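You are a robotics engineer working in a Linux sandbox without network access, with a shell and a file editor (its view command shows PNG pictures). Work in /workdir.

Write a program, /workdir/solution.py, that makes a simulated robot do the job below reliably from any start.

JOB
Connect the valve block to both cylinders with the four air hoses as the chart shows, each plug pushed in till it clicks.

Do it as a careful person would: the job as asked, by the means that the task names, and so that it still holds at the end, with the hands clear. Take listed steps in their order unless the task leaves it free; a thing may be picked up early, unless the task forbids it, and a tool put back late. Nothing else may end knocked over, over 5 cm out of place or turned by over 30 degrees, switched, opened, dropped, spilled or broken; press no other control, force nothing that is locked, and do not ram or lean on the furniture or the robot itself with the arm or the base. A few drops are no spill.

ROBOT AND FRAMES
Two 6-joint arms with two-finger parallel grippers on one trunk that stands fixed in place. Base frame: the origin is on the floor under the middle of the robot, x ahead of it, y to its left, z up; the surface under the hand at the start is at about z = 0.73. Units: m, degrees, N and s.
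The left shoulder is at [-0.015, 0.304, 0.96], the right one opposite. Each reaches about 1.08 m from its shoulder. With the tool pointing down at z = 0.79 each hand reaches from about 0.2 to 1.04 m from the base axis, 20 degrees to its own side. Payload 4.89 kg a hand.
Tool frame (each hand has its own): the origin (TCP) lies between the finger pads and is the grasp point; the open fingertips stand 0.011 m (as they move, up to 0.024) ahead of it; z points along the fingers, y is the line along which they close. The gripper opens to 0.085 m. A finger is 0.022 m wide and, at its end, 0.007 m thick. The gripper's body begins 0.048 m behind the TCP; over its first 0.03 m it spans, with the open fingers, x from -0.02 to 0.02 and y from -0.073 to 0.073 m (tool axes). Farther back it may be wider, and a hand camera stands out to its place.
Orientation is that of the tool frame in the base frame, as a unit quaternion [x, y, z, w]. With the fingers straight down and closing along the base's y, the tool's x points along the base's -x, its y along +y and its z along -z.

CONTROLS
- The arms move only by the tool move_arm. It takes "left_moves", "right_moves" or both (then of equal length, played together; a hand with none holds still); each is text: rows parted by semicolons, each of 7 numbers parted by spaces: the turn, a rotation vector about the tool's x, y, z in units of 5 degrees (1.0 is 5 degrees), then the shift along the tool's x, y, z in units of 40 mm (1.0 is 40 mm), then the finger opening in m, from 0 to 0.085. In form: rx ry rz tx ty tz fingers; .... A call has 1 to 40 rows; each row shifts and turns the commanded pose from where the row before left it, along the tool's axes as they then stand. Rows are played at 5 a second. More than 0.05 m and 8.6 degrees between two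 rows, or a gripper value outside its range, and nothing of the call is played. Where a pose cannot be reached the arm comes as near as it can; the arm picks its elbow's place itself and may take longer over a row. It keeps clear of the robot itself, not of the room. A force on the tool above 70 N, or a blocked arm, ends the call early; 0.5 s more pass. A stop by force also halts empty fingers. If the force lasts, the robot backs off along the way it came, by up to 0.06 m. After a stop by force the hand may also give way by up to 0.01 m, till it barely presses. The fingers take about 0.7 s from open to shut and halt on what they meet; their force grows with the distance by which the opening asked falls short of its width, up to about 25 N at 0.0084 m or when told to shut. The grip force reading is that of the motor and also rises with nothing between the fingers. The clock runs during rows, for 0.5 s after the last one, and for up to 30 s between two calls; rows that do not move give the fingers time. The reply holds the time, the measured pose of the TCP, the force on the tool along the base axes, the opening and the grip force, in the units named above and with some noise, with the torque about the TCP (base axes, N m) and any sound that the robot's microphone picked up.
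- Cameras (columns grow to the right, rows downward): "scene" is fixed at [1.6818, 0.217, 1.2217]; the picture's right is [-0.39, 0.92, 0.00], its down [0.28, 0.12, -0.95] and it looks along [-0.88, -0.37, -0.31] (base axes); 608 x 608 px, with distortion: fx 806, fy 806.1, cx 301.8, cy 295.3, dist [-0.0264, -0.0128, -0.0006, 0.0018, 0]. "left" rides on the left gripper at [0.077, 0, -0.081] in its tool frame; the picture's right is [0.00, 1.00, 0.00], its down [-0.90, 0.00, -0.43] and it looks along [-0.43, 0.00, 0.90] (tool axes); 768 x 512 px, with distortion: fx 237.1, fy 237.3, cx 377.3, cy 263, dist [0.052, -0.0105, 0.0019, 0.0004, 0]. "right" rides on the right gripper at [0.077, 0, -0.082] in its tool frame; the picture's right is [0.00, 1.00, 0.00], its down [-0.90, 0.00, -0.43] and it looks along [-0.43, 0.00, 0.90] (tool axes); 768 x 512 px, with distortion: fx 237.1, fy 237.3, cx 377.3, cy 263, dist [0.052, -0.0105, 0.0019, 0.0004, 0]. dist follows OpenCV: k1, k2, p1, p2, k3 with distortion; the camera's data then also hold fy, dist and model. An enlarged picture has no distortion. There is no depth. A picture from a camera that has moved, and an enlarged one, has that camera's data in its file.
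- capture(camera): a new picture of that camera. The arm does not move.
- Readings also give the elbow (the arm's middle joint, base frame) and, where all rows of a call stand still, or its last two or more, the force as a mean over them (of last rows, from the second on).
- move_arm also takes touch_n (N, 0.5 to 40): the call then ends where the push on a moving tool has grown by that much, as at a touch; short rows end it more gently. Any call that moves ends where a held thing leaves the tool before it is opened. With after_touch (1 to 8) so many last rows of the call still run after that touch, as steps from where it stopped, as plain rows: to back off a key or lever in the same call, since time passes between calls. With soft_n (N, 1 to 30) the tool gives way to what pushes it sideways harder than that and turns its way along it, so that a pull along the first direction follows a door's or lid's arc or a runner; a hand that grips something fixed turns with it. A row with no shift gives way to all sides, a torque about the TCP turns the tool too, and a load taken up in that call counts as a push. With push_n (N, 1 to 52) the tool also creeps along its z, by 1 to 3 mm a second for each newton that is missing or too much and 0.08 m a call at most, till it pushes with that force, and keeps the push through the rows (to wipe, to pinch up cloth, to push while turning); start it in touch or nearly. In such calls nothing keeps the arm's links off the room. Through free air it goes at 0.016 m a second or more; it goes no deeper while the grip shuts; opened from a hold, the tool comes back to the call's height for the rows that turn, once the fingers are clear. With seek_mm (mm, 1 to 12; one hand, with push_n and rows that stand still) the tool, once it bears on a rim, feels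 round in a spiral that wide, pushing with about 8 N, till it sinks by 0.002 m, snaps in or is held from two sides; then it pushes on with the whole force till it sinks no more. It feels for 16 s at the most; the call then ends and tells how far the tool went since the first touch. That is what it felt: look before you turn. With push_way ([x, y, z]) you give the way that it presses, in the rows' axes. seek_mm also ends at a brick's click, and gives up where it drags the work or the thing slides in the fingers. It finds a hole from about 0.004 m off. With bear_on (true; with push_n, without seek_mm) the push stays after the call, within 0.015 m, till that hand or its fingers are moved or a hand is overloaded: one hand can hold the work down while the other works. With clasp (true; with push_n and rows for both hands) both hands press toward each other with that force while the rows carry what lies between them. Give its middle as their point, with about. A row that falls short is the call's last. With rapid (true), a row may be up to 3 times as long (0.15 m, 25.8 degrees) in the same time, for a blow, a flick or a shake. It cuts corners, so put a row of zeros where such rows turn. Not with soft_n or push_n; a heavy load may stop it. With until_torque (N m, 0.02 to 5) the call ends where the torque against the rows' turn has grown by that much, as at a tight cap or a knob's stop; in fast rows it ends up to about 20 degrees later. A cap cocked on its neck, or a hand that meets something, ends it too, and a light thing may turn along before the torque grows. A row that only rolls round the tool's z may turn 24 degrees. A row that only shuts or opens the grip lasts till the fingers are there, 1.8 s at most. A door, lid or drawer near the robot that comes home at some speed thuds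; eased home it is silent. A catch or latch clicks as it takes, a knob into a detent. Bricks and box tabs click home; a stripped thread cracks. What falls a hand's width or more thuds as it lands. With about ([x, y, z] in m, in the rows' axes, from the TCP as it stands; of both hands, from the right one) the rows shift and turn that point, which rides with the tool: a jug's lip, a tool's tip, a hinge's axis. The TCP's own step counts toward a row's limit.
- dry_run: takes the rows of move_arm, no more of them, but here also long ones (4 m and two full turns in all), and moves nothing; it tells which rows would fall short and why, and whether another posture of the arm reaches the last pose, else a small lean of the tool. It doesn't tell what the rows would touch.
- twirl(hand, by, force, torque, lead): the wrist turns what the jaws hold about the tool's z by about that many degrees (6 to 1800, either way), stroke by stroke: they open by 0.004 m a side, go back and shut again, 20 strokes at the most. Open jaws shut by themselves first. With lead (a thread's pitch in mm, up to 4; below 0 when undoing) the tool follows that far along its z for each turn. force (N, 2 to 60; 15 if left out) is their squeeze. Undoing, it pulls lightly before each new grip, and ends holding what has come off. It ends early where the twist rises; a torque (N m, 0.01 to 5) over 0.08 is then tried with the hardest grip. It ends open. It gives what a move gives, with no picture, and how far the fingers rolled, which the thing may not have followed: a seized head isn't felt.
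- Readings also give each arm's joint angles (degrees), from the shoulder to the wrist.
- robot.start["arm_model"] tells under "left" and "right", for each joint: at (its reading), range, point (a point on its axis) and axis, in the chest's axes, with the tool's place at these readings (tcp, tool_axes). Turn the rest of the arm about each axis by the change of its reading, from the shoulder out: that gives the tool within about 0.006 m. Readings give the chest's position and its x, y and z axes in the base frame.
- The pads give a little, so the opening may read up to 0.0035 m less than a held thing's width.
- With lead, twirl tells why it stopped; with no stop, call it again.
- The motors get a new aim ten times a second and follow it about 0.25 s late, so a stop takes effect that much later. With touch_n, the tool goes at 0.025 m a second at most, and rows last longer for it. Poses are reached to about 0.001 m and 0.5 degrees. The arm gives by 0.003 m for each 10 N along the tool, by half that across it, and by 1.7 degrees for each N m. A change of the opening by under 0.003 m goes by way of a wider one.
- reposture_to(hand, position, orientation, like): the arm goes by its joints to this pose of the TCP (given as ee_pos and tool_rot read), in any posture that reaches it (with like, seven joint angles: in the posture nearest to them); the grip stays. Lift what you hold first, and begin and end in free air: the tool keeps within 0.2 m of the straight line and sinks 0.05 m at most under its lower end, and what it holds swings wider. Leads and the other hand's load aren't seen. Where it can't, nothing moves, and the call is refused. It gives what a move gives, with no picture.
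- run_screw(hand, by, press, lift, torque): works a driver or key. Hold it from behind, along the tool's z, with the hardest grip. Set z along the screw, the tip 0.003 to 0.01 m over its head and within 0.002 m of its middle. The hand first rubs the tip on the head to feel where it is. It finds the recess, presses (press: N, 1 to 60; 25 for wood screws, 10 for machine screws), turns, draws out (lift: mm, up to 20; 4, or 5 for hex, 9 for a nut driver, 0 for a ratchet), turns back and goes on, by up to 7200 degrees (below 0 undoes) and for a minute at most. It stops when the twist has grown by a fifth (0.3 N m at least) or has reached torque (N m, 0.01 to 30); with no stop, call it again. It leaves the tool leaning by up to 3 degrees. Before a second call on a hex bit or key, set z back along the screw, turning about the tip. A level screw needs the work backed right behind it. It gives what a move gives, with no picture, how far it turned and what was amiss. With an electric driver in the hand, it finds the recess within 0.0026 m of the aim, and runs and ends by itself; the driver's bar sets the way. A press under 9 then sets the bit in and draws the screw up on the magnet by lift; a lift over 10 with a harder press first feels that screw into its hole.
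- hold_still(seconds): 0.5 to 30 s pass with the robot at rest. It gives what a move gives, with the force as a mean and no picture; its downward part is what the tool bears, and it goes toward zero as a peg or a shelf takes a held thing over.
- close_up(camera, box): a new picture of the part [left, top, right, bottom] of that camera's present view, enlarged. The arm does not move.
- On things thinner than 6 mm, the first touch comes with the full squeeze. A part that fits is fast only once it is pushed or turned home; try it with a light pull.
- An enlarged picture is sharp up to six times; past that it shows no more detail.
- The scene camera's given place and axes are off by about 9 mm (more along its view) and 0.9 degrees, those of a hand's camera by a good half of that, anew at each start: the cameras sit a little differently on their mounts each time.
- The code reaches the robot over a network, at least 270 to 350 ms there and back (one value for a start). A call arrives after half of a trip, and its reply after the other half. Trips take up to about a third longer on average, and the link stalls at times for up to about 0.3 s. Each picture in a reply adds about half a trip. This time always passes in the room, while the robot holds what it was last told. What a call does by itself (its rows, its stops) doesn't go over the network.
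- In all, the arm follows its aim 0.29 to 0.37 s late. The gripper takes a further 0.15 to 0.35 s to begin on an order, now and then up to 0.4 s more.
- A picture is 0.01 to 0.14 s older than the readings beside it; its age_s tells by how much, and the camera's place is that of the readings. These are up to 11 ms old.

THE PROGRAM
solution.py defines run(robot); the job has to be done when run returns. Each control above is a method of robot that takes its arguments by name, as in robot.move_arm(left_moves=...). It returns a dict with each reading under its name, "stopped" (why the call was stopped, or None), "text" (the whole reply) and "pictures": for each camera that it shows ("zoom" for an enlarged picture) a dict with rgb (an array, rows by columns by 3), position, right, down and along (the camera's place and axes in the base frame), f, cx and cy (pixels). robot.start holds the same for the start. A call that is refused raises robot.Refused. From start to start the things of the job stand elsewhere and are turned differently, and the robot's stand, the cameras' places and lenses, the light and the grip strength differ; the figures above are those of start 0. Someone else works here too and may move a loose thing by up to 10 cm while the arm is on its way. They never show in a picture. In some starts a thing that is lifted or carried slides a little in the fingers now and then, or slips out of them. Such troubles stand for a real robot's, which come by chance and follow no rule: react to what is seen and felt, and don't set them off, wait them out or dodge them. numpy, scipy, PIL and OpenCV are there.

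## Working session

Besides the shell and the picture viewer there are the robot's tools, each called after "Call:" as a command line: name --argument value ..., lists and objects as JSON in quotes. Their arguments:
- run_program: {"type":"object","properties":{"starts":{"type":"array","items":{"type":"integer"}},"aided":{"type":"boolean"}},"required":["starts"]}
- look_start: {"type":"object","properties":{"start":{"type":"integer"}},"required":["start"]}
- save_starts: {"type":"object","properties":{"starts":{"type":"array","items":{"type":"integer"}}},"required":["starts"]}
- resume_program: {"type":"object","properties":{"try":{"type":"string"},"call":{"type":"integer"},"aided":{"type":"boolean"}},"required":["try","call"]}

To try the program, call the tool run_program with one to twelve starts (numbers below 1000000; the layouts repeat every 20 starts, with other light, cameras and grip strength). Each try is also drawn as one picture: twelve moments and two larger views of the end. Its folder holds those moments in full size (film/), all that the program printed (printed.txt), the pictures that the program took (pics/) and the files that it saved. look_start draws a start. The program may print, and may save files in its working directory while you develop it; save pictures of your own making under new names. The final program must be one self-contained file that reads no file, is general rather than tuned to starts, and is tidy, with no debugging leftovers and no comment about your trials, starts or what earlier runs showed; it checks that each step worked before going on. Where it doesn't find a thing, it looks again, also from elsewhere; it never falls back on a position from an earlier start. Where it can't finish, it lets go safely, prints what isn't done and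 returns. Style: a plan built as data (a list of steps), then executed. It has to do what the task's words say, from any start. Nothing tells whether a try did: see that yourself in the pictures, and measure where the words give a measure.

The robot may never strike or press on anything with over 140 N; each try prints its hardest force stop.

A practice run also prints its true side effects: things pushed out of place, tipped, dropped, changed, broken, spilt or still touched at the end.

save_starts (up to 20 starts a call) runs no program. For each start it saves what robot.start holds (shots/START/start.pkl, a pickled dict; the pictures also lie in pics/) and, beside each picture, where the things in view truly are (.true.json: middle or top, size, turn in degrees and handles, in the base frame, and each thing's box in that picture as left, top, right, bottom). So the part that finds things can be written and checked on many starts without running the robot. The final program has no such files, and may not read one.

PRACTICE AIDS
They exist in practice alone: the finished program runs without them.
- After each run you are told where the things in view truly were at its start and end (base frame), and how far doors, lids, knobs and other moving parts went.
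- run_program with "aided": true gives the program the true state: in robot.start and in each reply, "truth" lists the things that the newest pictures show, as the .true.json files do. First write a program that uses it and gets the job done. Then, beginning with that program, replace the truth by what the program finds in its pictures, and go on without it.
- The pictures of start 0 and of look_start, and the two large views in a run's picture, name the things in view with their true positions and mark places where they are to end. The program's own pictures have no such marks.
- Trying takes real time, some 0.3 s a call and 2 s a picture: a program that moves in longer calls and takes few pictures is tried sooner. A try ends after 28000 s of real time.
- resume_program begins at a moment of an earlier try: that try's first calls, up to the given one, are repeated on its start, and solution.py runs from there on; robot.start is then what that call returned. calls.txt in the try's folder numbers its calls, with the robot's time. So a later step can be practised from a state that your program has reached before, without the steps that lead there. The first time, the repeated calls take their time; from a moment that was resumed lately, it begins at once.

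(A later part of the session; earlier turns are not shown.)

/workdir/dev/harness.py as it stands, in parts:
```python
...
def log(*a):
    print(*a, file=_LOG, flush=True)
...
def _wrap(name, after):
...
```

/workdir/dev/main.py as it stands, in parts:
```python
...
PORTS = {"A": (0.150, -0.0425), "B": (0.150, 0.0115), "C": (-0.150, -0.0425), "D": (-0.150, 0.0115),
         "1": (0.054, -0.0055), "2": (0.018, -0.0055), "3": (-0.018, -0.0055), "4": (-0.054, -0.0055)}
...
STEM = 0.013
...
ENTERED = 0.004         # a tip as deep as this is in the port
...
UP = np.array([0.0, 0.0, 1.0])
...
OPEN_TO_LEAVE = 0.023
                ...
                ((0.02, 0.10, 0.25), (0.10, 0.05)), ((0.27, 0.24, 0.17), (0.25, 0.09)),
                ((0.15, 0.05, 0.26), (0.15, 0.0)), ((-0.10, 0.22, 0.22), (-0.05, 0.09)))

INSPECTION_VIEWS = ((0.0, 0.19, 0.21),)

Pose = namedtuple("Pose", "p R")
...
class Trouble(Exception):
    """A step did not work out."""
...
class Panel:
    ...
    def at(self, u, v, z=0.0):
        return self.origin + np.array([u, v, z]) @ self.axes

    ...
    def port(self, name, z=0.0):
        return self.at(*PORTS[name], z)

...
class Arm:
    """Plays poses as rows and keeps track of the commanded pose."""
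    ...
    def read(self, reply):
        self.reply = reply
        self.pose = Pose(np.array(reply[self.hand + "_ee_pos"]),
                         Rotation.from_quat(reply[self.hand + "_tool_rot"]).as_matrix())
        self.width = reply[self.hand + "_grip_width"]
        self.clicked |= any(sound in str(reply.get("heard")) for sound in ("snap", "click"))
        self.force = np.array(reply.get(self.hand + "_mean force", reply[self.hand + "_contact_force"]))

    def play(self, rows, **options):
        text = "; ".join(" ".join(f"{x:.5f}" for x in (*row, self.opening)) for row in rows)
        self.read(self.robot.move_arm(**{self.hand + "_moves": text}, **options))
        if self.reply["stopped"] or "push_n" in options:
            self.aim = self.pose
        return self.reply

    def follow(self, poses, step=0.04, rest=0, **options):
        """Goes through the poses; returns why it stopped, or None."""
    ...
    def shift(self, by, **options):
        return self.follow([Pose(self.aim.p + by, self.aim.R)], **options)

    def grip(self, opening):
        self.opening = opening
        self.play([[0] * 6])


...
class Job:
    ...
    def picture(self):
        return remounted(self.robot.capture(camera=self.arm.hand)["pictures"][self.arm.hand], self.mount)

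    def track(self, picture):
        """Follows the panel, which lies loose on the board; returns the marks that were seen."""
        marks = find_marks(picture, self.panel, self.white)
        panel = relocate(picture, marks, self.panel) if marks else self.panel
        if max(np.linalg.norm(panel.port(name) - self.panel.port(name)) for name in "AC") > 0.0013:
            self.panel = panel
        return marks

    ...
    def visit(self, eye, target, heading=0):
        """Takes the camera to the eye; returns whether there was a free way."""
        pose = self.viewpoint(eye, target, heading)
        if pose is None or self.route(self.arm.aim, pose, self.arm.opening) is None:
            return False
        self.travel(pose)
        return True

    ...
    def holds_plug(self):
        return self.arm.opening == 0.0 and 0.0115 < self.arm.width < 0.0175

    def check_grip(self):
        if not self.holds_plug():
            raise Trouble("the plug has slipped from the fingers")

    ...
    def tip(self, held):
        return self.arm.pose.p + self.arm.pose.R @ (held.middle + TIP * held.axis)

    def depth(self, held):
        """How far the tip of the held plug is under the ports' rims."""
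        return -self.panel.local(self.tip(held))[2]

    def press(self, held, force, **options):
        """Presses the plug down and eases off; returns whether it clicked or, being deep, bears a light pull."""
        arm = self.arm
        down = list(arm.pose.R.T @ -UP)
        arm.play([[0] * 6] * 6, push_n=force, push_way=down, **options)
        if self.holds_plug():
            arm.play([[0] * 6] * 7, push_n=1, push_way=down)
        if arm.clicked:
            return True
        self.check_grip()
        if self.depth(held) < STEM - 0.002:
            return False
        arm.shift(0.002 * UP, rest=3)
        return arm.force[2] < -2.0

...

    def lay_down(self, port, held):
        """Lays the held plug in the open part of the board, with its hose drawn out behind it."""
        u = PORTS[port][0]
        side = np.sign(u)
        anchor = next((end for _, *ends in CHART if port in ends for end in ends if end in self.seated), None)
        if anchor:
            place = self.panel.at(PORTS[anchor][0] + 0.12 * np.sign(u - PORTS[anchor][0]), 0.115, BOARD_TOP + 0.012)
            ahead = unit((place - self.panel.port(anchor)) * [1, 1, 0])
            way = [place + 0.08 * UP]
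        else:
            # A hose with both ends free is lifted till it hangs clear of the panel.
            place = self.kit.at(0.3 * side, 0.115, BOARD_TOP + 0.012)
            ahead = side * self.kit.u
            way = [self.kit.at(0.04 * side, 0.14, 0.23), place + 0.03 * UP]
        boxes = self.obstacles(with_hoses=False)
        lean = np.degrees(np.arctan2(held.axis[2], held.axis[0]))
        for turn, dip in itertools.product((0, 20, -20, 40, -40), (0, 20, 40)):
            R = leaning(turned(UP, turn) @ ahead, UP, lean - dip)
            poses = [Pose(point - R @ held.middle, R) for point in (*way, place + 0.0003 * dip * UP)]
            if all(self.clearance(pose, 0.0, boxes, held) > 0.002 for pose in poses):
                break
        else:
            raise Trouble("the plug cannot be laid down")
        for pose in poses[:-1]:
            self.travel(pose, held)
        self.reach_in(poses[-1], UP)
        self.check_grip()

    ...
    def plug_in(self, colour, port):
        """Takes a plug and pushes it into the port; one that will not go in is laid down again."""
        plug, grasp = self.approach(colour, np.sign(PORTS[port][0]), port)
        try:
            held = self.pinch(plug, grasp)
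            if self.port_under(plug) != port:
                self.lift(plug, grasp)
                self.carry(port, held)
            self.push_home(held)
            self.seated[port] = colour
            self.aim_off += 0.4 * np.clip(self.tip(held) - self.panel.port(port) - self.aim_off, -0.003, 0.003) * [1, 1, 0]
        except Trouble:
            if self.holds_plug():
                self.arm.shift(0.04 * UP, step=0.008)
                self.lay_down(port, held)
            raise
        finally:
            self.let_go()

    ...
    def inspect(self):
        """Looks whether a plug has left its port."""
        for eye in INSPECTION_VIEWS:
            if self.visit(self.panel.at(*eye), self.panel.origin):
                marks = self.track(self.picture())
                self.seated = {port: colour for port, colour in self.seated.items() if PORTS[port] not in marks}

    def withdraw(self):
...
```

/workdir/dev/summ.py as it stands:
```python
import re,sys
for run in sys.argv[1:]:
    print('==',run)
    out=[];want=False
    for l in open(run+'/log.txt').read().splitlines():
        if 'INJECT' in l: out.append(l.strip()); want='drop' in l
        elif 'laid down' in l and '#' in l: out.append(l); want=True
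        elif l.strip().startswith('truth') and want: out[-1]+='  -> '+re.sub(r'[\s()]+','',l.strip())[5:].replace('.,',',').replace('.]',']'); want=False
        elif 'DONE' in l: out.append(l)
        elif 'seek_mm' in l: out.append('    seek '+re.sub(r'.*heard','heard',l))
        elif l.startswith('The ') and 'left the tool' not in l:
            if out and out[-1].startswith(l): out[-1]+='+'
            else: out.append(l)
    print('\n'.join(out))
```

```bash
cd /workdir; sed -n 560,780p dev/main.py
```

```text
    return max(plug, Plug(plug.middle, -plug.axis), key=lambda p: hose_seen(p, outlines)), misfit


# ---------------------------------------------------------------- the job


class Job:
    TRIES = 6

    def __init__(self, robot):
        self.robot = robot
        self.arms = [Arm(robot, hand) for hand in ("left", "right")]
        self.arm = None             # the arm that works
        self.kit = None             # the panel's first pose, which tells where board and chart are
        self.panel = None
        self.mount = np.zeros(6)    # its camera's mounting error
        self.white = None
        self.seated = {}            # port: colour
        self.aim_off = np.zeros(3)  # where ports were felt, from where they were seen
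        self.spoilt = []            # grasps that have failed

    # ------------------------------------------------------------ keeping clear

    def obstacles(self, with_hoses):
        boxes = list(SOLIDS)
        for name in self.seated:
            u, v = PORTS[name]
            boxes.append((u - 0.0075, u + 0.0075, v - 0.0075, v + 0.0075, 0.0, 0.036))
        for _, *ends in CHART:
            if with_hoses and all(end in self.seated for end in ends):
                (u0, u1), (v0, v1) = np.sort([PORTS[end] for end in ends], 0).T
                boxes.append((u0, u1, v0, v1, 0.0, 0.125))
        return boxes

    def clearance(self, pose, opening, boxes, held=None):
        """The least gap between the arm and the room; minus infinity if the pose is out of reach."""
        spheres = self.arm.linkage.spheres(pose)
        if spheres is None:
            return -np.inf
        if held:
            points = np.vstack([gripper_points(2 * BODY_RADIUS), held.middle + TIP * held.axis])
        else:
            points = gripper_points(opening)
        points = pose.p + points @ pose.R.T
        return min(self.panel.to_boxes(points, boxes), self.kit.to_boxes(points, GROUND),
                   self.kit.to_chart(points).min(), (self.kit.to_chart(spheres[:, :3]) - spheres[:, 3]).min(),
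                   (self.kit.local(spheres[:, :3])[:, 2] - BOARD_TOP - spheres[:, 3]).min())

    def route(self, start, goal, opening, held=None):
        """Poses along the lowest free way from start to goal, or None."""
        boxes = self.obstacles(with_hoses=held is None)
        about = held.middle if held else np.zeros(3)
        ends = [pose.p + pose.R @ about for pose in (start, goal)]
        margin = min(0.012, *(self.clearance(pose, opening, boxes, held) - 0.002 for pose in (start, goal)))
        orientation = self.arm.linkage.turning(start, goal)
        samples = [orientation(s) for s in np.linspace(0, 1, 9)]
        turn = 8 * max(turn_size(a, b) for a, b in zip(samples, samples[1:]))
        for rise, forward in sorted(itertools.product(np.arange(0, 0.25, 0.03), (0, 0.05, 0.1, -0.05)),
                                    key=lambda way: way[0] + 1.5 * abs(way[1])):
            level = min(end[2] for end in ends) + rise
            corners = [end + UP * max(level - end[2], 0) + forward * self.panel.v for end in ends]
            knots = list(zip([ends[0], *corners, ends[1]], (0, 0, 1, 1)))
            poses = []
            for (a, s0), (b, s1) in zip(knots, knots[1:]):
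                count = int(np.ceil(max(np.linalg.norm(b - a) / 0.03, (s1 - s0) * turn / 8) - 1e-6))
                for t in np.arange(1, count + 1) / max(count, 1):
                    R = orientation(s0 + t * (s1 - s0))
                    poses.append(Pose(a + t * (b - a) - R @ about, R))
            if all(self.clearance(pose, opening, boxes, held) > max(margin, -0.05) for pose in poses):
                return poses or [goal]
        return None

    def travel(self, goal, held=None):
        poses = self.route(self.arm.aim, goal, self.arm.opening, held)
        if poses is None:
            raise Trouble("no free way for the arm")
        stopped = self.arm.follow(poses)
        if stopped:
            raise Trouble(stopped)

    # ------------------------------------------------------------ looking

    def picture(self):
        return remounted(self.robot.capture(camera=self.arm.hand)["pictures"][self.arm.hand], self.mount)

    def track(self, picture):
        """Follows the panel, which lies loose on the board; returns the marks that were seen."""
        marks = find_marks(picture, self.panel, self.white)
        panel = relocate(picture, marks, self.panel) if marks else self.panel
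        if max(np.linalg.norm(panel.port(name) - self.panel.port(name)) for name in "AC") > 0.0013:
            self.panel = panel
        return marks

    def close_up(self, point):
        """An enlarged picture of what surrounds that point."""
        camera = self.robot.start["pictures"][self.arm.hand]
        origin = self.start_pose
        carry = self.arm.pose.R @ origin.R.T
        right, down, along = (carry @ camera_axes(camera)).T
        view = remounted(dict(camera, position=self.arm.pose.p + carry @ (camera["position"] - origin.p),
                              right=right, down=down, along=along), self.mount)
        pixel = project(view, point)[0]
        size = np.array(camera["rgb"].shape[1::-1])
        half = np.clip(0.042 * view["f"] / ((point - view["position"]) @ view["along"]), 43, 120) * np.array([1.5, 1])
        pixel = np.clip(pixel, half, size - half)
        box = [int(x) for x in (*(pixel - half), *(pixel + half))]
        return remounted(self.robot.close_up(camera=self.arm.hand, box=box)["pictures"]["zoom"], self.mount)

    def viewpoint(self, eye, target, heading=0):
        """A free pose that puts the camera at the eye with the target in clear view, or None."""
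        boxes = self.obstacles(with_hoses=True)
        choices = itertools.product((0, 25, -25, 50, -50), (0, 15, -15, 30, -30), (10, 24, 0))
        for turn, swing, dip in sorted(choices, key=lambda c: 0.5 * abs(c[0]) + abs(c[1]) + abs(c[2] - 10)):
            R = (frame(target - eye, turned(UP, heading + turn) @ self.panel.v)
                 @ Rotation.from_euler("XY", [swing, dip], degrees=True).as_matrix())
            pose = Pose(eye - R @ CAMERA_IN_TOOL, R)
            if self.clearance(pose, self.arm.opening, boxes) > 0.012:
                return pose
        return None

    def visit(self, eye, target, heading=0):
        """Takes the camera to the eye; returns whether there was a free way."""
        pose = self.viewpoint(eye, target, heading)
        if pose is None or self.route(self.arm.aim, pose, self.arm.opening) is None:
            return False
        self.travel(pose)
        return True

    def loose_plugs(self, colour, first, second):
        """The plugs of that colour that two pictures show outside the ports, with their outlines."""
        decoys = [self.panel.port(name, BODY_HALF) for name in self.seated]
        if colour in ("blue", "white"):
            decoys += [self.panel.at(*place) for place in (PORTS if colour == "blue" else LABELS).values()]
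        found = []
        for a, b in itertools.product(*(colour_spots(p, self.kit, self.white, colour) for p in (first, second))):
            point, gap = crossing(first["position"], a, second["position"], b)
            if (gap > 0.005 or not BOARD_TOP - 0.012 < self.panel.local(point)[2] < 0.1
                    or self.kit.to_chart(point[None])[0] < -0.03
                    or any(np.linalg.norm(point - decoy) < 0.007 for decoy in decoys)):
                continue
            outlines = [body_outline(p, self.white, colour, point) for p in (first, second)]
            if None not in outlines:
                plug, misfit = fit_plug(outlines, point)
                if misfit < 0.0018 and hose_seen(plug, outlines) > 0.32:
                    found.append((plug, outlines))
        return found

    def search(self, colour, side):
        """Yields the loose plugs of that colour, looking at that side of the board from one place after another."""
        pictures = []
        for (u, v, z), (to_u, to_v) in SEARCH_VIEWS:
            if not self.visit(self.kit.at(side * u, v, z), self.kit.at(side * to_u, to_v, BOARD_TOP)):
                continue
            latest = self.picture()
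            self.track(latest)
            for earlier in pictures[::-1]:
                found = self.loose_plugs(colour, earlier, latest)
                yield from sorted(found, key=lambda f: -side * self.panel.local(f[0].middle)[0])
            pictures.append(latest)

    def go_beside(self, plug, last_eye):
        """Takes the camera round the plug's axis from its last place, to see how steeply the plug lies."""
        across = frame(UP, np.cross(UP, plug.axis) + 0.05 * self.panel.v)[:, 0]
        sides = sorted((across, -across), key=lambda side: -side @ self.panel.v)
        before = np.cross(plug.axis, last_eye - plug.middle)
        for slant, distance, side in itertools.product((1.0, 0.5, 0.0), (0.2, 0.25, 0.3), sides):
            direction = unit(UP + slant * side)
            if (angle_between(np.cross(plug.axis, direction), before) > 25
                    and self.visit(plug.middle + distance * direction, plug.middle)):
                return

    def look_again(self, colour, plug, outlines):
        """Adds a close look from where the hand is now; returns the plug and all its outlines."""
        outline = body_outline(self.close_up(plug.middle), self.white, colour, plug.middle)
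        if outline is None:
            raise Trouble("the plug is no longer where it was")
        outlines = outlines + [outline]
        plug, misfit = fit_plug(outlines, plug.middle)
        if misfit > 0.002:
            raise Trouble("the plug has moved")
        return plug, outlines

    # ------------------------------------------------------------ handling a plug

    @staticmethod
    def in_hand(pose, plug):
        """The plug in the tool frame, once the pads have drawn it into their middle plane."""
        return Plug(pose.R.T @ (plug.middle - pose.p) * [1, 0, 1], unit(pose.R.T @ plug.axis * [1, 0, 1]))

    def over_port(self, port, held, heading, height):
        """The pose that holds the plug upright with its tip at that height over the port."""
        lean = angle_between(held.axis, UP) * np.sign(held.axis[0])
        R = leaning(turned(UP, heading) @ self.panel.v, UP, -lean)
        return Pose(self.panel.port(port, height) + self.aim_off - R @ (held.middle + TIP * held.axis), R)

    def port_heading(self, port, held):
        """From which side the hand can push the plug home, in degrees from the front; or None."""
        boxes = self.obstacles(with_hoses=False)
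        for heading in (0, 15, -15, 30, -30, 50, -50):
            if all(self.clearance(self.over_port(port, held, heading, height), OPEN_TO_LEAVE, boxes) > 0.002
                   for height in (-STEM + 0.003, 0.025)):
                return heading
        return None

    def fit_grasp(self, plug, above, skew, lean, opening, least_depth):
        """The deepest such grasp that hits nothing, or None."""
        boxes = self.obstacles(with_hoses=False)
        ahead = turned(above, skew) @ plug.axis
        R = leaning(ahead, above, lean)
        # The pads' front corners stay behind the body's face, the lower ones reach past its axis.
        front, lower = (R @ [x, 0, FINGER_AHEAD] for x in (0.011, -0.011))
        for depth in np.arange(0.0085, least_depth, -0.001):
            p = plug.middle + ahead * (BODY_HALF - 0.0045 - front @ ahead) - above * (depth + lower @ above)
            gap = self.clearance(Pose(p, R), opening, boxes)
            if gap + depth < least_depth:
                break
            if gap > 0.0008:
                free = all(self.clearance(Pose(p + above * k, R), opening, boxes) > 0.002
                           for k in (0.012, 0.024, 0.036))
                return Grasp(Pose(p, R), above, opening) if free else None
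        return None
```

```bash
cd /workdir; grep -n -A40 "^#255" runs/024_start31/log.txt | cut -c1-260 | head -70; cat dev/harness.py; cat dev/faults.py; cat dev/mk.sh dev/mkf.sh
```

```text
# ================= practice harness (not part of the final program)
import time as _time
np.set_printoptions(precision=1, suppress=True, linewidth=200)
_LOG = open("log.txt", "w")
def log(*a):
    print(*a, file=_LOG, flush=True)
class Spy:
    def __init__(s, robot):
        s.r = robot; s.Refused = robot.Refused; s.start = robot.start; s.truth = robot.start.get("truth"); s.n = 0; s.t = 0; s.last = {}; s.colour = "-"
    def __getattr__(s, name):
        def call(**k):
            rep = getattr(s.r, name)(**k); s.n += 1; s.t = rep.get("time", s.t)
            if rep.get("truth"):
                s.truth = rep["truth"]
                for t in s.truth:
                    if "centre" in t and "plug" not in t["name"] and "nut" not in t["name"] and not t["name"].startswith(s.colour):
                        c = np.array(t["centre"]); o = s.last.get(t["name"], c)
                        if np.linalg.norm(c - o) > 0.008: log("   #%d MOVED" % s.n, t["name"], (c - o) * 1000)
                    if "centre" in t: s.last[t["name"]] = np.array(t["centre"])
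            if rep.get("stopped") or rep.get("heard") or "push_n" in k:
                h = "left" if "left_moves" in k else "right"
                log("   #%d" % s.n, name, {a: b for a, b in k.items() if "moves" not in a and a != "push_way"}, str(rep.get("stopped"))[:-45].split("hand): ")[-1][:70], "heard:", rep.get("heard"),
                    [b for a, b in rep.items() if "since" in a], "F", rep.get(h + "_contact_force"))
            return rep
        return call
    def plugs(s, col):
        if not s.truth: return []
        P = [np.array(t["centre"]) for t in s.truth if t["name"] == col + " hose plug"]
        T = [t.get("tilt") for t in s.truth if t["name"] == col + " hose plug"]
        H = [np.array(k) for t in s.truth if t["name"] == col + " air hose" for k in t.get("corners", [])]
        out = []
        for p, t in zip(P, T):
            a = unit(p - min(H, key=lambda h: np.linalg.norm(h - p))) if H else UP
            out.append((Plug(p - 0.0037 * a, a), t))
        return out
def _cmp(job, col, plug):
    P = job.panel; txt = "%s ax%s" % (P.local(plug.middle) * 1000, (P.axes @ plug.axis * 100).round().astype(int))
    T = job.robot.plugs(col)
    if T:
        t, tilt = min(T, key=lambda t: np.linalg.norm(t[0].middle - plug.middle))
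        txt += " err%s ang %.0f tilt %.0f/%s" % (P.axes @ (plug.middle - t.middle) * 1000, angle_between(plug.axis, t.axis), 90 - abs(90 - angle_between(plug.axis, UP)), tilt)
    return txt
def _wrap(name, after):
    f = getattr(Job, name)
    def g(self, *a, **k):
        if name == "approach": self.robot.colour = a[0]
        if name == "loose_plugs": log("    truth", [(self.panel.local(p.middle).round(3) * 1000, (self.panel.axes @ p.axis * 100).round().astype(int)) for p, _ in self.robot.plugs(a[0])].__repr__().replace("array", ""))
        self._before = self.panel
        try:
            r = f(self, *a, **k)
        except Trouble as e:
            if name in ("plug_in", "look_again", "fetch"): log("  #%d TROUBLE in" % self.robot.n, name, e)
            raise
        after(self, r, *a); return r
    setattr(Job, name, g)
def _held(j, h):
    return Plug(j.arm.pose.p + j.arm.pose.R @ h.middle, j.arm.pose.R @ h.axis)
def _track(j, r, pic):
    txt = ""
    for t in j.robot.truth or []:
        if t["name"] == "valve panel": txt = "err %s" % (j.panel.local(np.array(t["centre"]))[:2] * -1000)
    log("  #%d track" % j.robot.n, sum(p in r for p in PORTS.values()), sum(p in r for p in LABELS.values()), "by", j._before.local(j.panel.origin)[:2] * 1000, "%.2f" % np.degrees(j.panel.yaw - j._before.yaw),
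        "at", j.kit.local(j.panel.origin)[:2] * 1000, "%.2f" % np.degrees(j.panel.yaw - j.kit.yaw), txt)
_wrap("survey", lambda j, r: log("survey", j.arm.hand, "mount", np.degrees(j.mount[:3]) * 10, j.mount[3:] * 1000, "origin", j.panel.origin * 1000, "yaw %.2f" % np.degrees(j.panel.yaw), "white", j.white))
_wrap("loose_plugs", lambda j, r, c, *a: log("  #%d loose" % j.robot.n, c, [str(j.panel.local(p.middle).round(3) * 1000) for p, _ in r]))
_wrap("look_again", lambda j, r, c, *a: log("  #%d look" % j.robot.n, _cmp(j, c, r[0]), "misfit %.1f hose %.2f" % (1000 * fit_body(r[1], r[0])[1], hose_seen(r[0], r[1]))))
_wrap("pinch", lambda j, r, *a: log("  #%d took" % j.robot.n, r.middle * 1000, "lean %.1f" % angle_between(r.axis, UP), "w %.4f" % j.arm.width))
_wrap("carry", lambda j, r, p, h: log("  #%d carried" % j.robot.n, "w %.4f" % j.arm.width))
_wrap("hover", lambda j, r, p, h: log("  #%d hover" % j.robot.n, r, "w %.4f" % j.arm.width))
_wrap("track", _track)
_wrap("approach", lambda j, r, *a: log("  #%d grasp lean %.0f roll %.0f open %.3f" % (j.robot.n, angle_between(r[1].pose.R[:, 2], -r[1].above), angle_between(r[1].above, frame(r[0].axis, UP + 0.05 * j.panel.v)[:, 0]), r[1].opening)))
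_wrap("depth", lambda j, r, h: r > -0.005 and log("  #%d depth %.1f" % (j.robot.n, 1000 * r)))
_wrap("press", lambda j, r, *a: log("  #%d pressed" % j.robot.n, r, j.arm.force))
_wrap("lay_down", lambda j, r, *a: log("  #%d laid down" % j.robot.n))
_wrap("plug_in", lambda j, r, c, p: log("#%d t=%.0f DONE" % (j.robot.n, j.robot.t), c, p, "aim", j.aim_off[:2] * 1000))
_run = run
def run(robot):
    t = _time.time(); spy = Spy(robot)
    import contextlib
    with contextlib.redirect_stdout(_LOG): _run(spy)
    print(open("log.txt").read().splitlines()[-1] if _LOG.flush() is None else "")
    print("calls", spy.n, "sim %.0f s" % spy.t, "real %.0f s" % (_time.time() - t))

# ================= injected faults (practice only)
FAULT = dict(drop=DROP_, slide=SLIDE_, jump=JUMP_)
_rng = None
_carry, _pinch, _follow, _approach = Job.carry, Job.pinch, Arm.follow, Job.approach
def rng(j):
    global _rng
    if _rng is None: _rng = np.random.default_rng(int(abs(j.robot.start["pictures"]["scene"]["position"][0]) * 1e4 + j.robot.start["pictures"]["scene"]["f"] * 10) + SEED_)
    return _rng
def follow(arm, poses, **k):
    at = getattr(arm, "drop_at", None)
    if at is not None and len(poses) > 2:
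        arm.drop_at = None
        _follow(arm, poses[:max(1, int(at * len(poses) + 0.5))], **k)
        log("   INJECT drop at %.2f" % at, arm.job.panel.local(arm.pose.p) * 1000)
        arm.grip(0.02); arm.play([[0] * 6] * 2); arm.grip(0.0)
        return "the held thing left the tool"
    return _follow(arm, poses, **k)
def jump(j, what):
    r = rng(j); d = r.uniform(0.01, 0.09); a = r.uniform(0, 6.28); y = r.uniform(-0.25, 0.25)
    j.panel = Panel(j.panel.at(d * np.cos(a), abs(d * np.sin(a))), j.panel.yaw + y); log("   INJECT jump", what, "%.0f mm %.0f deg" % (d * 1000, np.degrees(y)))
def carry(j, port, held):
    j.arm.job = j; r = rng(j); j.drops = getattr(j, "drops", 0)
    if r.random() < FAULT["drop"] and j.drops < 5: j.arm.drop_at = min(1, r.uniform(0.3, 1.3)); j.drops += 1
    elif r.random() < FAULT["jump"]: jump(j, "carry")
    return _carry(j, port, held)
def pinch(j, plug, grasp):
    h = _pinch(j, plug, grasp); r = rng(j)
    if r.random() < FAULT["slide"]:
        a = r.uniform(-14, 14); d = r.uniform(-0.005, 0.005, 3) * [1, 0, 1]; R = turned([0, 1, 0], a)
        n = Plug(h.middle + d, R @ h.axis); log("   INJECT slide %.0f deg" % a, d * 1000, "tip off", (n.middle + TIP * n.axis - h.middle - TIP * h.axis) @ frame(h.axis, np.array([1., 0, 0])) * 1000); h = n
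    return h
def approach(j, *a):
    if rng(j).random() < FAULT["jump"]: jump(j, "search")
    return _approach(j, *a)
Job.carry, Job.pinch, Arm.follow, Job.approach = carry, pinch, follow, approach
#!/bin/sh
cat /workdir/dev/main.py /workdir/dev/harness.py > /workdir/solution.py
#!/bin/sh
# mkf.sh drop slide jump seed
cd /workdir; cat dev/main.py dev/harness.py > solution.py; sed "s/DROP_/$1/;s/SLIDE_/$2/;s/JUMP_/$3/;s/SEED_/${4:-0}/" dev/faults.py >> solution.py
```

```bash
cd /workdir; grep -n -B32 -A6 "^#269" runs/024_start31/log.txt | cut -c1-240; echo; grep -h "pressed True" -B3 runs/019*/log.txt runs/02[0-4]*/log.txt | grep -c "heard: snap"; grep -h "pressed True" runs/019*/log.txt runs/02[0-4]*/log.txt | wc -l
```

```text
216-    truth [(([-51., 170., -38.]), ([100,   4,   0])), (([-301.,  116.,  -38.]), ([-98,  19,   0]))]
217-  #233 loose yellow ['[-302.  116.  -37.]', '[-50. 169. -36.]']
218-  #234 look [-301.7  115.6  -37.2] ax[-97  18 -17] err[-0.8 -0.5  0.6] ang 10 tilt 80/90 misfit 0.7 hose 0.61
219-  #236 look [-301.   115.4  -36.7] ax[-98  21   0] err[-0.  -0.7  1.2] ang 1 tilt 90/90 misfit 0.8 hose 0.59
220-  #238 look [-300.8  115.4  -36.8] ax[-98  21   0] err[ 0.1 -0.7  1. ] ang 1 tilt 90/90 misfit 0.9 hose 0.55
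221-  #238 grasp lean 45 roll 0 open 0.030
222-  #240 took [-1.9  0.  23.1] lean 45.0 w 0.0139
223-   INJECT slide 6 deg [ 0.1  0.  -4.2] tip off [ 5.8  0.  -3. ]
224-  #244 laid down
225-  #248 track 2 7 by [0. 0.] 0.00 at [0.2 0.1] -0.13 err [ 0.2 -0. ]
226-  #250 track 2 6 by [0. 0.] 0.00 at [0.2 0.1] -0.13 err [ 0.2 -0. ]
227-    truth [(([-61., 200., -47.]), ([97, 21, -9])), (([-302.,  113.,  -38.]), ([-100,    9,    0]))]
228-  #250 loose yellow ['[-304.  113.  -36.]', '[-60. 199. -44.]']
229-  #251 look [-302.8  112.7  -35.7] ax[-96   7 -26] err[-1.1 -0.1  2.1] ang 15 tilt 75/90 misfit 0.6 hose 0.56
230-  #253 look [-302.3  112.4  -36.1] ax[-99  11  -1] err[-0.5 -0.5  1.7] ang 1 tilt 90/90 misfit 1.0 hose 0.59
231-  #255 look [-302.2  112.3  -36.4] ax[-99  11   0] err[-0.4 -0.5  1.5] ang 1 tilt 90/90 misfit 1.0 hose 0.54
232-  #255 grasp lean 45 roll 0 open 0.030
233-  #257 took [-1.9  0.  23.1] lean 45.3 w 0.0149
234-   INJECT slide 12 deg [ 0.1 -0.   4.8] tip off [2.  0.  2.8]
235-  #259 hover 0 w 0.0149
236-  #260 track 0 0 by [0. 0.] 0.00 at [0.2 0.1] -0.13 err [ 0.2 -0. ]
237-  #261 carried w 0.0149
238-   #262 move_arm {'touch_n': 8} the force on the tool changed by as much as was asked; the commanded p heard: None [] F [0.3, 1.0, 1.1]
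239-  #262 depth 4.5
240-   #263 move_arm {'push_n': 20}  heard: None [] F [-4.8, 4.3, 17.6]
241-   #264 move_arm {'push_n': 1}  heard: None [] F [-2.7, 2.0, 0.7]
242-  #264 depth 5.8
243-  #264 pressed False [-2.1  2.3  4.1]
244-   #265 move_arm {'push_n': 22, 'seek_mm': 7} it sank and bears again, or is held from two side heard: None [[-0.0017, 0.0017, -0.0081]] F [0.0, -1.0, 2.9]
245-   #266 move_arm {'push_n': 1}  heard: None [] F [1.3, -1.4, 1.3]
246-  #266 depth 11.8
247-  #267 pressed True [ 0.2  0.2 -4.5]
248:#269 t=623 DONE yellow D aim [ 0.3 -0.4]
249-  #271 track 1 5 by [0. 0.] 0.00 at [0.2 0.1] -0.13 err [ 0.2 -0. ]
250-  #273 track 1 5 by [0. 0.] 0.00 at [0.2 0.1] -0.13 err [ 0.2 -0. ]
251-    truth [(([-61., 168., -33.]), ([  3,  93, -37])), (([-150.,   14.,   20.]), ([  0, -13, -99]))]
252-  #273 loose yellow ['[-60. 168. -35.]']
253-  #274 look [-60.  167.9 -34.9] ax[  2  92 -39] err[ 0.5 -0.1 -1.4] ang 1 tilt 67/68 misfit 0.4 hose 0.56
254-  #276 look [-60.8 167.9 -33.5] ax[  1  93 -37] err[-0.2 -0.1  0. ] ang 1 tilt 68/68 misfit 0.5 hose 0.55

151
152
```

```bash
cd /workdir; python3 - <<'E'
import glob,re
for f in sorted(glob.glob('runs/01[5-9]*/log.txt')+glob.glob('runs/02*/log.txt')):
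    L=open(f).read().splitlines()
    blk=[]
    for l in L:
        if 'took' in l: blk=[]
        blk.append(l)
        if 'DONE' in l:
            if not any('snap' in b or 'click' in b for b in blk):
                print(f); print('\n'.join(b[:200] for b in blk[-12:])); print()
E
```

```text
runs/024_start31/log.txt
  #261 carried w 0.0149
   #262 move_arm {'touch_n': 8} the force on the tool changed by as much as was asked; the commanded p heard: None [] F [0.3, 1.0, 1.1]
  #262 depth 4.5
   #263 move_arm {'push_n': 20}  heard: None [] F [-4.8, 4.3, 17.6]
   #264 move_arm {'push_n': 1}  heard: None [] F [-2.7, 2.0, 0.7]
  #264 depth 5.8
  #264 pressed False [-2.1  2.3  4.1]
   #265 move_arm {'push_n': 22, 'seek_mm': 7} it sank and bears again, or is held from two side heard: None [[-0.0017, 0.0017, -0.0081]] F [0.0, -1.0, 2.9]
   #266 move_arm {'push_n': 1}  heard: None [] F [1.3, -1.4, 1.3]
  #266 depth 11.8
  #267 pressed True [ 0.2  0.2 -4.5]
#269 t=623 DONE yellow D aim [ 0.3 -0.4]
```

```bash
cd /workdir; python3 dev/summ.py runs/024_start23 runs/024_start29 runs/024_start40; grep -n "track" runs/024_start23/log.txt | awk '{print}' | cut -c1-120 | awk 'NR%3==0' | head -30
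```

```text
== runs/024_start23
INJECT jump search 38 mm -9 deg
    seek heard: snap [[-0.0027, 0.0014, -0.014]] F [1.3, -0.4, 1.5]
#31 t=70 DONE red A aim [-0.4 -0. ]
INJECT slide 2 deg [-3.1 -0.   1.2] tip off [-2.   0.  -1.3]
    seek heard: None [[0.0034, -0.0035, -0.0016]] F [0.5, 4.8, 7.2]
#55 t=135 DONE red 1 aim [ 0.8 -1.2]
INJECT slide 8 deg [ 2.4 -0.  -1. ] tip off [6.1 0.  0.7]
    seek heard: None [[0.0038, 0.0034, -0.0169]] F [0.1, 0.5, 2.6]
The white plug for port C: the plug has slipped from the fingers.
  #97 laid down  -> [[-299,113,-38],[-99,11,0],[-45,130,-38],[78,62,0]]
    seek heard: snap [[-0.0028, 0.0038, -0.0143]] F [1.5, -0.9, 1.5]
#119 t=297 DONE white C aim [-0.2 -0.5]
INJECT slide -1 deg [ 1.4  0.  -0.6] tip off [0.8 0.  0.6]
    seek heard: snap [[-0.0021, 0.0017, -0.0136]] F [0.5, -0.5, 1.7]
#139 t=340 DONE white 4 aim [-0.5 -0.3]
INJECT slide -7 deg [4.1 0.  4.5] tip off [-3.4  0.   5.9]
INJECT jump carry 21 mm 2 deg
  #160 laid down
The blue plug for port B: the plug met no port.  -> [[293,115,-38],[98,22,0],[45,171,-38],[-100,-2,0]]
INJECT slide -12 deg [-3.4 -0.  -4.9] tip off [-4.3  0.  -6.5]
  #177 laid down  -> [[305,115,-38],[97,25,0],[58,174,-38],[-100,8,0]]
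INJECT jump carry 89 mm -4 deg
  #199 laid down
The blue plug for port B: the plug met no port.  -> [[298,116,-38],[93,38,0],[57,182,-38],[-100,7,0]]
INJECT slide 6 deg [1.  0.  4.1] tip off [0.5 0.  3.5]
  #216 laid down  -> [[294,114,-38],[93,38,0],[55,177,-38],[-100,-2,0]]
INJECT slide -1 deg [ 1.9  0.  -0.6] tip off [1.4 0.  0.9]
    seek heard: snap [[-0.0025, 0.0024, -0.0145]] F [-0.7, -0.6, 0.9]
#238 t=576 DONE blue B aim [-0.8  0.2]
INJECT jump carry 88 mm 8 deg
  #257 laid down
The blue plug for port 2: the plug met no port.  -> [[149,11,12],[3,-3,-100],[-23,148,-34],[-78,54,-32]]
The blue plug for port 2: the fingers did not get hold of the plug.
  #285 laid down  -> [[149,11,12],[3,-3,-100],[49,185,-41],[-32,82,-48]]
#307 t=722 DONE blue 2 aim [-0.7  0.1]
#327 t=765 DONE yellow D aim [-0.8  0.2]
#347 t=807 DONE yellow 3 aim [-0.8  0.2]
== runs/024_start29
INJECT jump search 66 mm -12 deg
#31 t=64 DONE red A aim [0.1 0.1]
INJECT jump carry 72 mm 13 deg
#52 t=105 DONE red 1 aim [0.2 0.3]
INJECT jump search 72 mm 4 deg
#72 t=147 DONE white C aim [0.2 0.3]
INJECT slide 13 deg [-3.6 -0.  -0.8] tip off [ 4.   0.  -3.8]
    seek heard: None [[-0.0035, 0.002, -0.0075]] F [-0.7, -0.3, 2.2]
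    seek heard: None [[-0.0019, 0.0015, -0.0068]] F [-2.1, 0.0, 4.1]
  #102 laid down
The white plug for port 4: the plug did not click.  -> [[-32,109,-34],[34,87,-36],[-149,-43,13],[3,2,-100]]
INJECT slide 12 deg [ 4.  -0.  -4.6] tip off [11.6  0.  -1.1]
    seek heard: None [[0.0037, -0.0038, -0.0114]] F [-0.6, 0.7, 2.5]
    seek heard: None [[0.0042, 0.0002, -0.0114]] F [-0.3, 0.4, 0.7]
  #150 laid down
The white plug for port 4: the plug did not click.
INJECT jump search 42 mm 0 deg
  #172 laid down  -> [[-33,109,-34],[28,89,-37],[-149,-43,13],[3,2,-100]]
#200 t=439 DONE white 4 aim [0.3 0.3]
INJECT slide -7 deg [-3.  -0.   0.8] tip off [-6.1  0.  -1.8]
    seek heard: None [[-0.0043, 0.0041, -0.0003]] F [-1.3, -2.7, 6.8]
    seek heard: None [[-0.0015, 0.006, -0.0003]] F [-1.5, -1.6, 6.0]
  #227 laid down
The blue plug for port B: the plug did not click.  -> [[299,120,-38],[94,34,0],[51,173,-38],[-100,6,0]]
INJECT slide 12 deg [-4.6 -0.  -1.4] tip off [ 3.3  0.  -4.8]
  #244 laid down  -> [[304,116,-38],[96,26,0],[59,174,-38],[-100,3,0]]
INJECT slide 13 deg [-4.6 -0.  -2.5] tip off [ 4.3  0.  -5.7]
    seek heard: None [[-0.0027, 0.0031, -0.0081]] F [0.2, 0.4, 0.8]
    seek heard: None [[-0.0035, 0.0035, -0.0079]] F [0.2, 0.7, 1.2]
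  #273 laid down
The blue plug for port B: the plug did not click.  -> [[303,114,-38],[95,30,0],[61,180,-38],[-100,3,0]]
  #290 laid down  -> [[297,116,-38],[93,36,0],[54,178,-38],[-100,10,0]]
INJECT slide 11 deg [-4.4 -0.  -3.4] tip off [ 4.3  0.  -6. ]
INJECT jump carry 17 mm 13 deg
  #308 laid down
The blue plug for port B: the port cannot be reached.  -> [[305,115,-38],[100,10,0],[76,203,-48],[-100,3,0]]
  #325 laid down
INJECT jump search 20 mm 4 deg
INJECT slide -2 deg [-1.5 -0.  -3.3] tip off [ 0.1  0.  -3.4]
#347 t=804 DONE blue B aim [0.2 0.5]
INJECT jump search 54 mm 1 deg
INJECT jump carry 48 mm 5 deg
#368 t=847 DONE blue 2 aim [0.4 0.3]
INJECT slide 6 deg [-2.4  0.  -0.5] tip off [ 1.3  0.  -2.2]
    seek heard: snap [[0.0009, -0.0015, -0.0053]] F [0.1, 0.3, 1.4]
#390 t=903 DONE yellow D aim [ 1.6 -0.6]
INJECT slide 5 deg [-0.3 -0.  -1.4] tip off [ 2.9  0.  -1.3]
INJECT jump carry 17 mm 12 deg
    seek heard: None [[0.0047, 0.0043, 0.0]] F [-3.8, 2.2, 8.3]
    seek heard: None [[0.0053, 0.0029, 0.0]] F [-3.2, 3.6, 7.5]
  #416 laid down
The yellow plug for port 3: the plug did not click.  -> [[-42,34,-10],[-8,0,-100],[-150,25,13],[3,1,-100]]
    seek heard: None [[0.0058, 0.003, -0.0001]] F [-2.4, 2.4, 5.8]
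    seek heard: None [[0.0036, -0.0049, 0.0]] F [2.8, 3.4, 7.6]
  #444 laid down
The yellow plug for port 3: the plug did not click.  -> [[-51,125,-34],[3,95,-31],[-150,11,13],[0,0,-100]]
  #460 laid down  -> [[-31,113,-34],[19,94,-28],[-150,11,13],[0,0,-100]]
INJECT slide -4 deg [-2.1 -0.   2.2] tip off [-4.6  0.  -0. ]
    seek heard: snap [[0.0003, -0.0009, -0.0132]] F [-1.1, 1.7, 3.2]
#482 t=1170 DONE yellow 3 aim [ 2.3 -1.3]
== runs/024_start40
#31 t=74 DONE red A aim [ 0.3 -0.7]
INJECT slide 11 deg [-2.4  0.  -4.9] tip off [ 6.7  0.  -5.7]
    seek heard: None [[0.0, 0.0062, -0.0079]] F [0.4, 0.4, 1.0]
    seek heard: None [[-0.0003, 0.0041, -0.007]] F [0.6, 0.2, 1.9]
  #57 laid down
The red plug for port 1: the plug did not click.  -> [[151,-45,15],[3,0,-100],[58,91,-33],[-29,93,-23]]
INJECT slide 5 deg [-4.1  0.   3.2] tip off [-2.4  0.  -2.5]
    seek heard: None [[-0.0006, -0.0045, -0.0096]] F [0.4, 0.7, 1.0]
#81 t=200 DONE red 1 aim [ 0.5 -1.9]
INJECT slide -0 deg [ 0.8 -0.   0.9] tip off [-0.1  0.   1.2]
#101 t=245 DONE white C aim [ 0.5 -2.1]
INJECT slide -6 deg [ 2.8  0.  -0.3] tip off [-1.   0.   2.1]
INJECT jump carry 71 mm -1 deg
  #120 laid down
The white plug for port 4: the plug met no port.  -> [[-95,147,-30],[13,90,-43],[-149,-45,15],[0,0,-100]]
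INJECT slide 6 deg [ 4.5 -0.  -3.9] tip off [8.8 0.  0.2]
    seek heard: None [[0.0061, -0.0013, 0.0001]] F [1.0, 2.8, 7.4]
    seek heard: None [[0.006, -0.0014, 0.0002]] F [1.8, 3.7, 6.1]
  #148 laid down
The white plug for port 4: the plug did not click.  -> [[-30,106,-32],[31,87,-37],[-150,-44,15],[4,0,-100]]
  #164 laid down  -> [[-29,107,-32],[36,86,-37],[-150,-45,15],[4,0,-100]]
INJECT slide -2 deg [-2.5 -0.  -0.4] tip off [-2.2  0.  -2.2]
#186 t=464 DONE white 4 aim [ 0.3 -2.3]
The blue plug for port B: the fingers did not get hold of the plug.
INJECT jump search 60 mm 13 deg
INJECT slide -9 deg [-2.5 -0.  -1.5] tip off [-4.7  0.  -3.2]
  #219 laid down  -> [[302,113,-36],[68,-73,0],[64,76,-36],[-100,-5,0]]
#241 t=608 DONE blue B aim [ 0.6 -2.3]
The blue plug for port 2: no loose plug is in reach.+
INJECT slide -0 deg [ 3.4 -0.  -4.9] tip off [ 5.7  0.  -1.1]
INJECT slide -13 deg [-0.8 -0.  -1.7] tip off [-5.3  0.  -2.4]
    seek heard: None [[0.0008, -0.003, -0.0083]] F [-0.2, 0.1, 1.7]
#315 t=774 DONE blue 2 aim [ 0.6 -3.5]
#335 t=818 DONE yellow D aim [ 0.6 -3.3]
#355 t=863 DONE yellow 3 aim [ 0.6 -3.2]
13:  #25 track 4 3 by [0. 0.] 0.00 at [ 0.1 -0.2] 0.00 err [ 0.6 -0.5]
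32:  #45 track 5 4 by [0. 0.] 0.00 at [ 0.1 -0.2] 0.00 err [ 0.6 -0.5]
60:  #69 track 3 1 by [0. 0.] 0.00 at [ 0.1 -0.2] 0.00 err [ 0.6 -0.5]
87:  #101 track 5 8 by [0. 0.] 0.00 at [ 0.1 -0.2] 0.00 err [ 0.6 -0.5]
105:  #121 track 5 7 by [0. 0.] 0.00 at [ 0.1 -0.2] 0.00 err [ 0.6 -0.5]
124:  #141 track 4 8 by [0. 0.] 0.00 at [ 0.1 -0.2] 0.00 err [ 0.6 -0.5]
142:  #164 track 4 8 by [0. 0.] 0.00 at [0.2 0. ] 0.18 err [ 0.7 -0.3]
154:  #183 track 4 7 by [0. 0.] 0.00 at [0.2 0. ] 0.18 err [ 0.7 -0.3]
170:  #205 track 4 6 by [0. 0.] 0.00 at [-0.4 -0.1] 0.06 err [ 0.2 -0.4]
191:  #232 track 1 3 by [0. 0.] 0.00 at [-0.4 -0.1] 0.06 err [ 0.2 -0.4]
210:  #252 track 0 0 by [0. 0.] 0.00 at [-75.4  46.8] 7.84 err [-67.9  56.2]
228:  #273 track 3 7 by [0. 0.] 0.00 at [-6.  8.] 2.51 err [0.4 0.7]
240:  #291 track 3 5 by [0. 0.] 0.00 at [-6.  8.] 2.51 err [0.4 0.7]
258:  #311 track 2 6 by [0. 0.] 0.00 at [-6.  8.] 2.51 err [0.4 0.7]
276:  #331 track 1 3 by [0. 0.] 0.00 at [-6.  8.] 2.51 err [0.4 0.7]
294:  #351 track 0 4 by [0. 0.] 0.00 at [-6.  8.] 2.51 err [0.4 0.7]
```

```bash
cd /workdir; cat dev/mkr.py
```

```text
# mkr.py RUN seated colour port : practice build that resumes with the job state of that run
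import sys; sys.path.insert(0,'dev')
from ov import *; run,seated,colour,port=sys.argv[1:5]
mount,P,white=setup(run); hand=[l for l in open(run+'/log.txt') if l.startswith('survey')][0].split()[1]
src=open('dev/main.py').read()+open('dev/harness.py').read()+f'''
def _run(robot):
    j = Job(robot); j.arm = j.arms[{int(hand=='right')}]; j.mount = np.array({mount.tolist()}); j.kit = j.panel = Panel({P.origin.tolist()}, {P.yaw}); j.white = np.array({white.tolist()})
    j.seated = {{p: c for c, *e in CHART for p in e if p in {seated!r}}}
    j.arm.play([[0] * 6]); j.start_pose = j.arm.pose; robot.start["pictures"] = robot.capture(camera=j.arm.hand)["pictures"]
    log("survey", j.arm.hand, "mount", np.degrees(j.mount[:3]) * 10, j.mount[3:] * 1000, "origin", j.panel.origin * 1000, "yaw %.2f" % np.degrees(j.panel.yaw), "white", j.white)
    j.fetch({colour!r}, {port!r}); j.TRIES = 3; j.connect({colour!r}, {port!r}); j.withdraw(); print(j.open_ports())
'''
open('solution.py','w').write(src)
```

```bash
cd /workdir; cp dev/main.py dev/main_v3.py; python3 - <<'E'
p='dev/main.py'; s=open(p).read()
a=s.index('    def press(self, held, force, **options):'); b=s.index('    def lay_down(self, port, held):')
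new='''    def press(self, force, **options):
        """Presses the plug down and eases off; returns whether it clicked."""
        arm = self.arm
        down = list(arm.pose.R.T @ -UP)
        arm.play([[0] * 6] * 6, push_n=force, push_way=down, **options)
        if self.holds_plug():
            arm.play([[0] * 6] * 7, push_n=1, push_way=down)
        if not arm.clicked:
            self.check_grip()
        return arm.clicked

    def bears_pull(self):
        """Draws the plug up by its stem's length; one that is fast lifts the panel, and is set down again."""
        arm = self.arm
        arm.shift(STEM * UP, step=0.003, rest=3)
        fast = self.holds_plug() and arm.force[2] < -2.0
        if fast:
            arm.shift(-STEM * UP, step=0.002, rest=2)
        return fast

    def push_home(self, held):
        """Feels the plug into the port and pushes it till it clicks."""
        arm, start = self.arm, self.arm.aim
        arm.clicked = False
        for spiral in (7, 11):
            touched = arm.shift((self.depth(held) - STEM - 0.005) * UP, step=0.001, touch_n=8)
            if not (touched or arm.clicked):
                raise Trouble("the plug met no port")
            if (self.depth(held) > ENTERED and self.press(20) or self.press(22, seek_mm=spiral)
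                    or self.depth(held) > ENTERED and self.press(26)):
                return
            if self.depth(held) > 2 * ENTERED:
                # A fresh grip lets a plug that stands askew in the port right itself.
                arm.grip(OPEN_TO_LEAVE)
                arm.grip(0.0)
                if self.press(26) or self.bears_pull():
                    return
            arm.follow([Pose(arm.pose.p + 0.01 * UP, start.R), start], step=0.004)
        raise Trouble("the plug did not click")

'''
s=s[:a]+new+s[b:]
s=s.replace('''            self.aim_off += 0.4 * np.clip(self.tip(held) - self.panel.port(port) - self.aim_off, -0.003, 0.003) * [1, 1, 0]
''','''            miss = (self.tip(held) - self.panel.port(port) - self.aim_off) * [1, 1, 0]
            self.aim_off += 0.4 * np.clip(miss, -0.003, 0.003)
''')
s=s.replace('''# ---------------------------------------------------------------- the job


class Job''','''# ---------------------------------------------------------------- the job

class Job''')
s=s.replace('''INSPECTION_VIEWS = ((0.0, 0.19, 0.21),)
''','''INSPECTION_VIEW = (0.0, 0.19, 0.21)
''').replace('''((0.15, 0.05, 0.26), (0.15, 0.0)), ((-0.10, 0.22, 0.22), (-0.05, 0.09)))

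INSPECTION''','''((0.15, 0.05, 0.26), (0.15, 0.0)), ((-0.10, 0.22, 0.22), (-0.05, 0.09)))
INSPECTION''')
s=s.replace('''        for eye in INSPECTION_VIEWS:
            if self.visit(self.panel.at(*eye), self.panel.origin):
                marks = self.track(self.picture())
                self.seated = {port: colour for port, colour in self.seated.items() if PORTS[port] not in marks}
''','''        if self.visit(self.panel.at(*INSPECTION_VIEW), self.panel.origin):
            marks = self.track(self.picture())
            self.seated = {port: colour for port, colour in self.seated.items() if PORTS[port] not in marks}
''')
open(p,'w').write(s)
E
awk 'length>120{print FILENAME": "FNR": "length}' dev/main.py; python3 -m pyflakes dev/main.py 2>&1 | head; python3 -c "import ast;ast.parse(open('dev/main.py').read())"
cat >> dev/harness.py <<'E'
_wrap("bears_pull", lambda j, r: log("  #%d bears_pull" % j.robot.n, r, j.arm.force))
E
# practice build: deaf robot, to test the last-resort pull on truly latched plugs
cat dev/main.py dev/harness.py > solution.py; cat >> solution.py <<'E'
_read = Arm.read
def read(arm, reply):
    _read(arm, reply); arm.clicked = False
Arm.read = read
E
```

```text
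python3.13: No module named pyflakes
```

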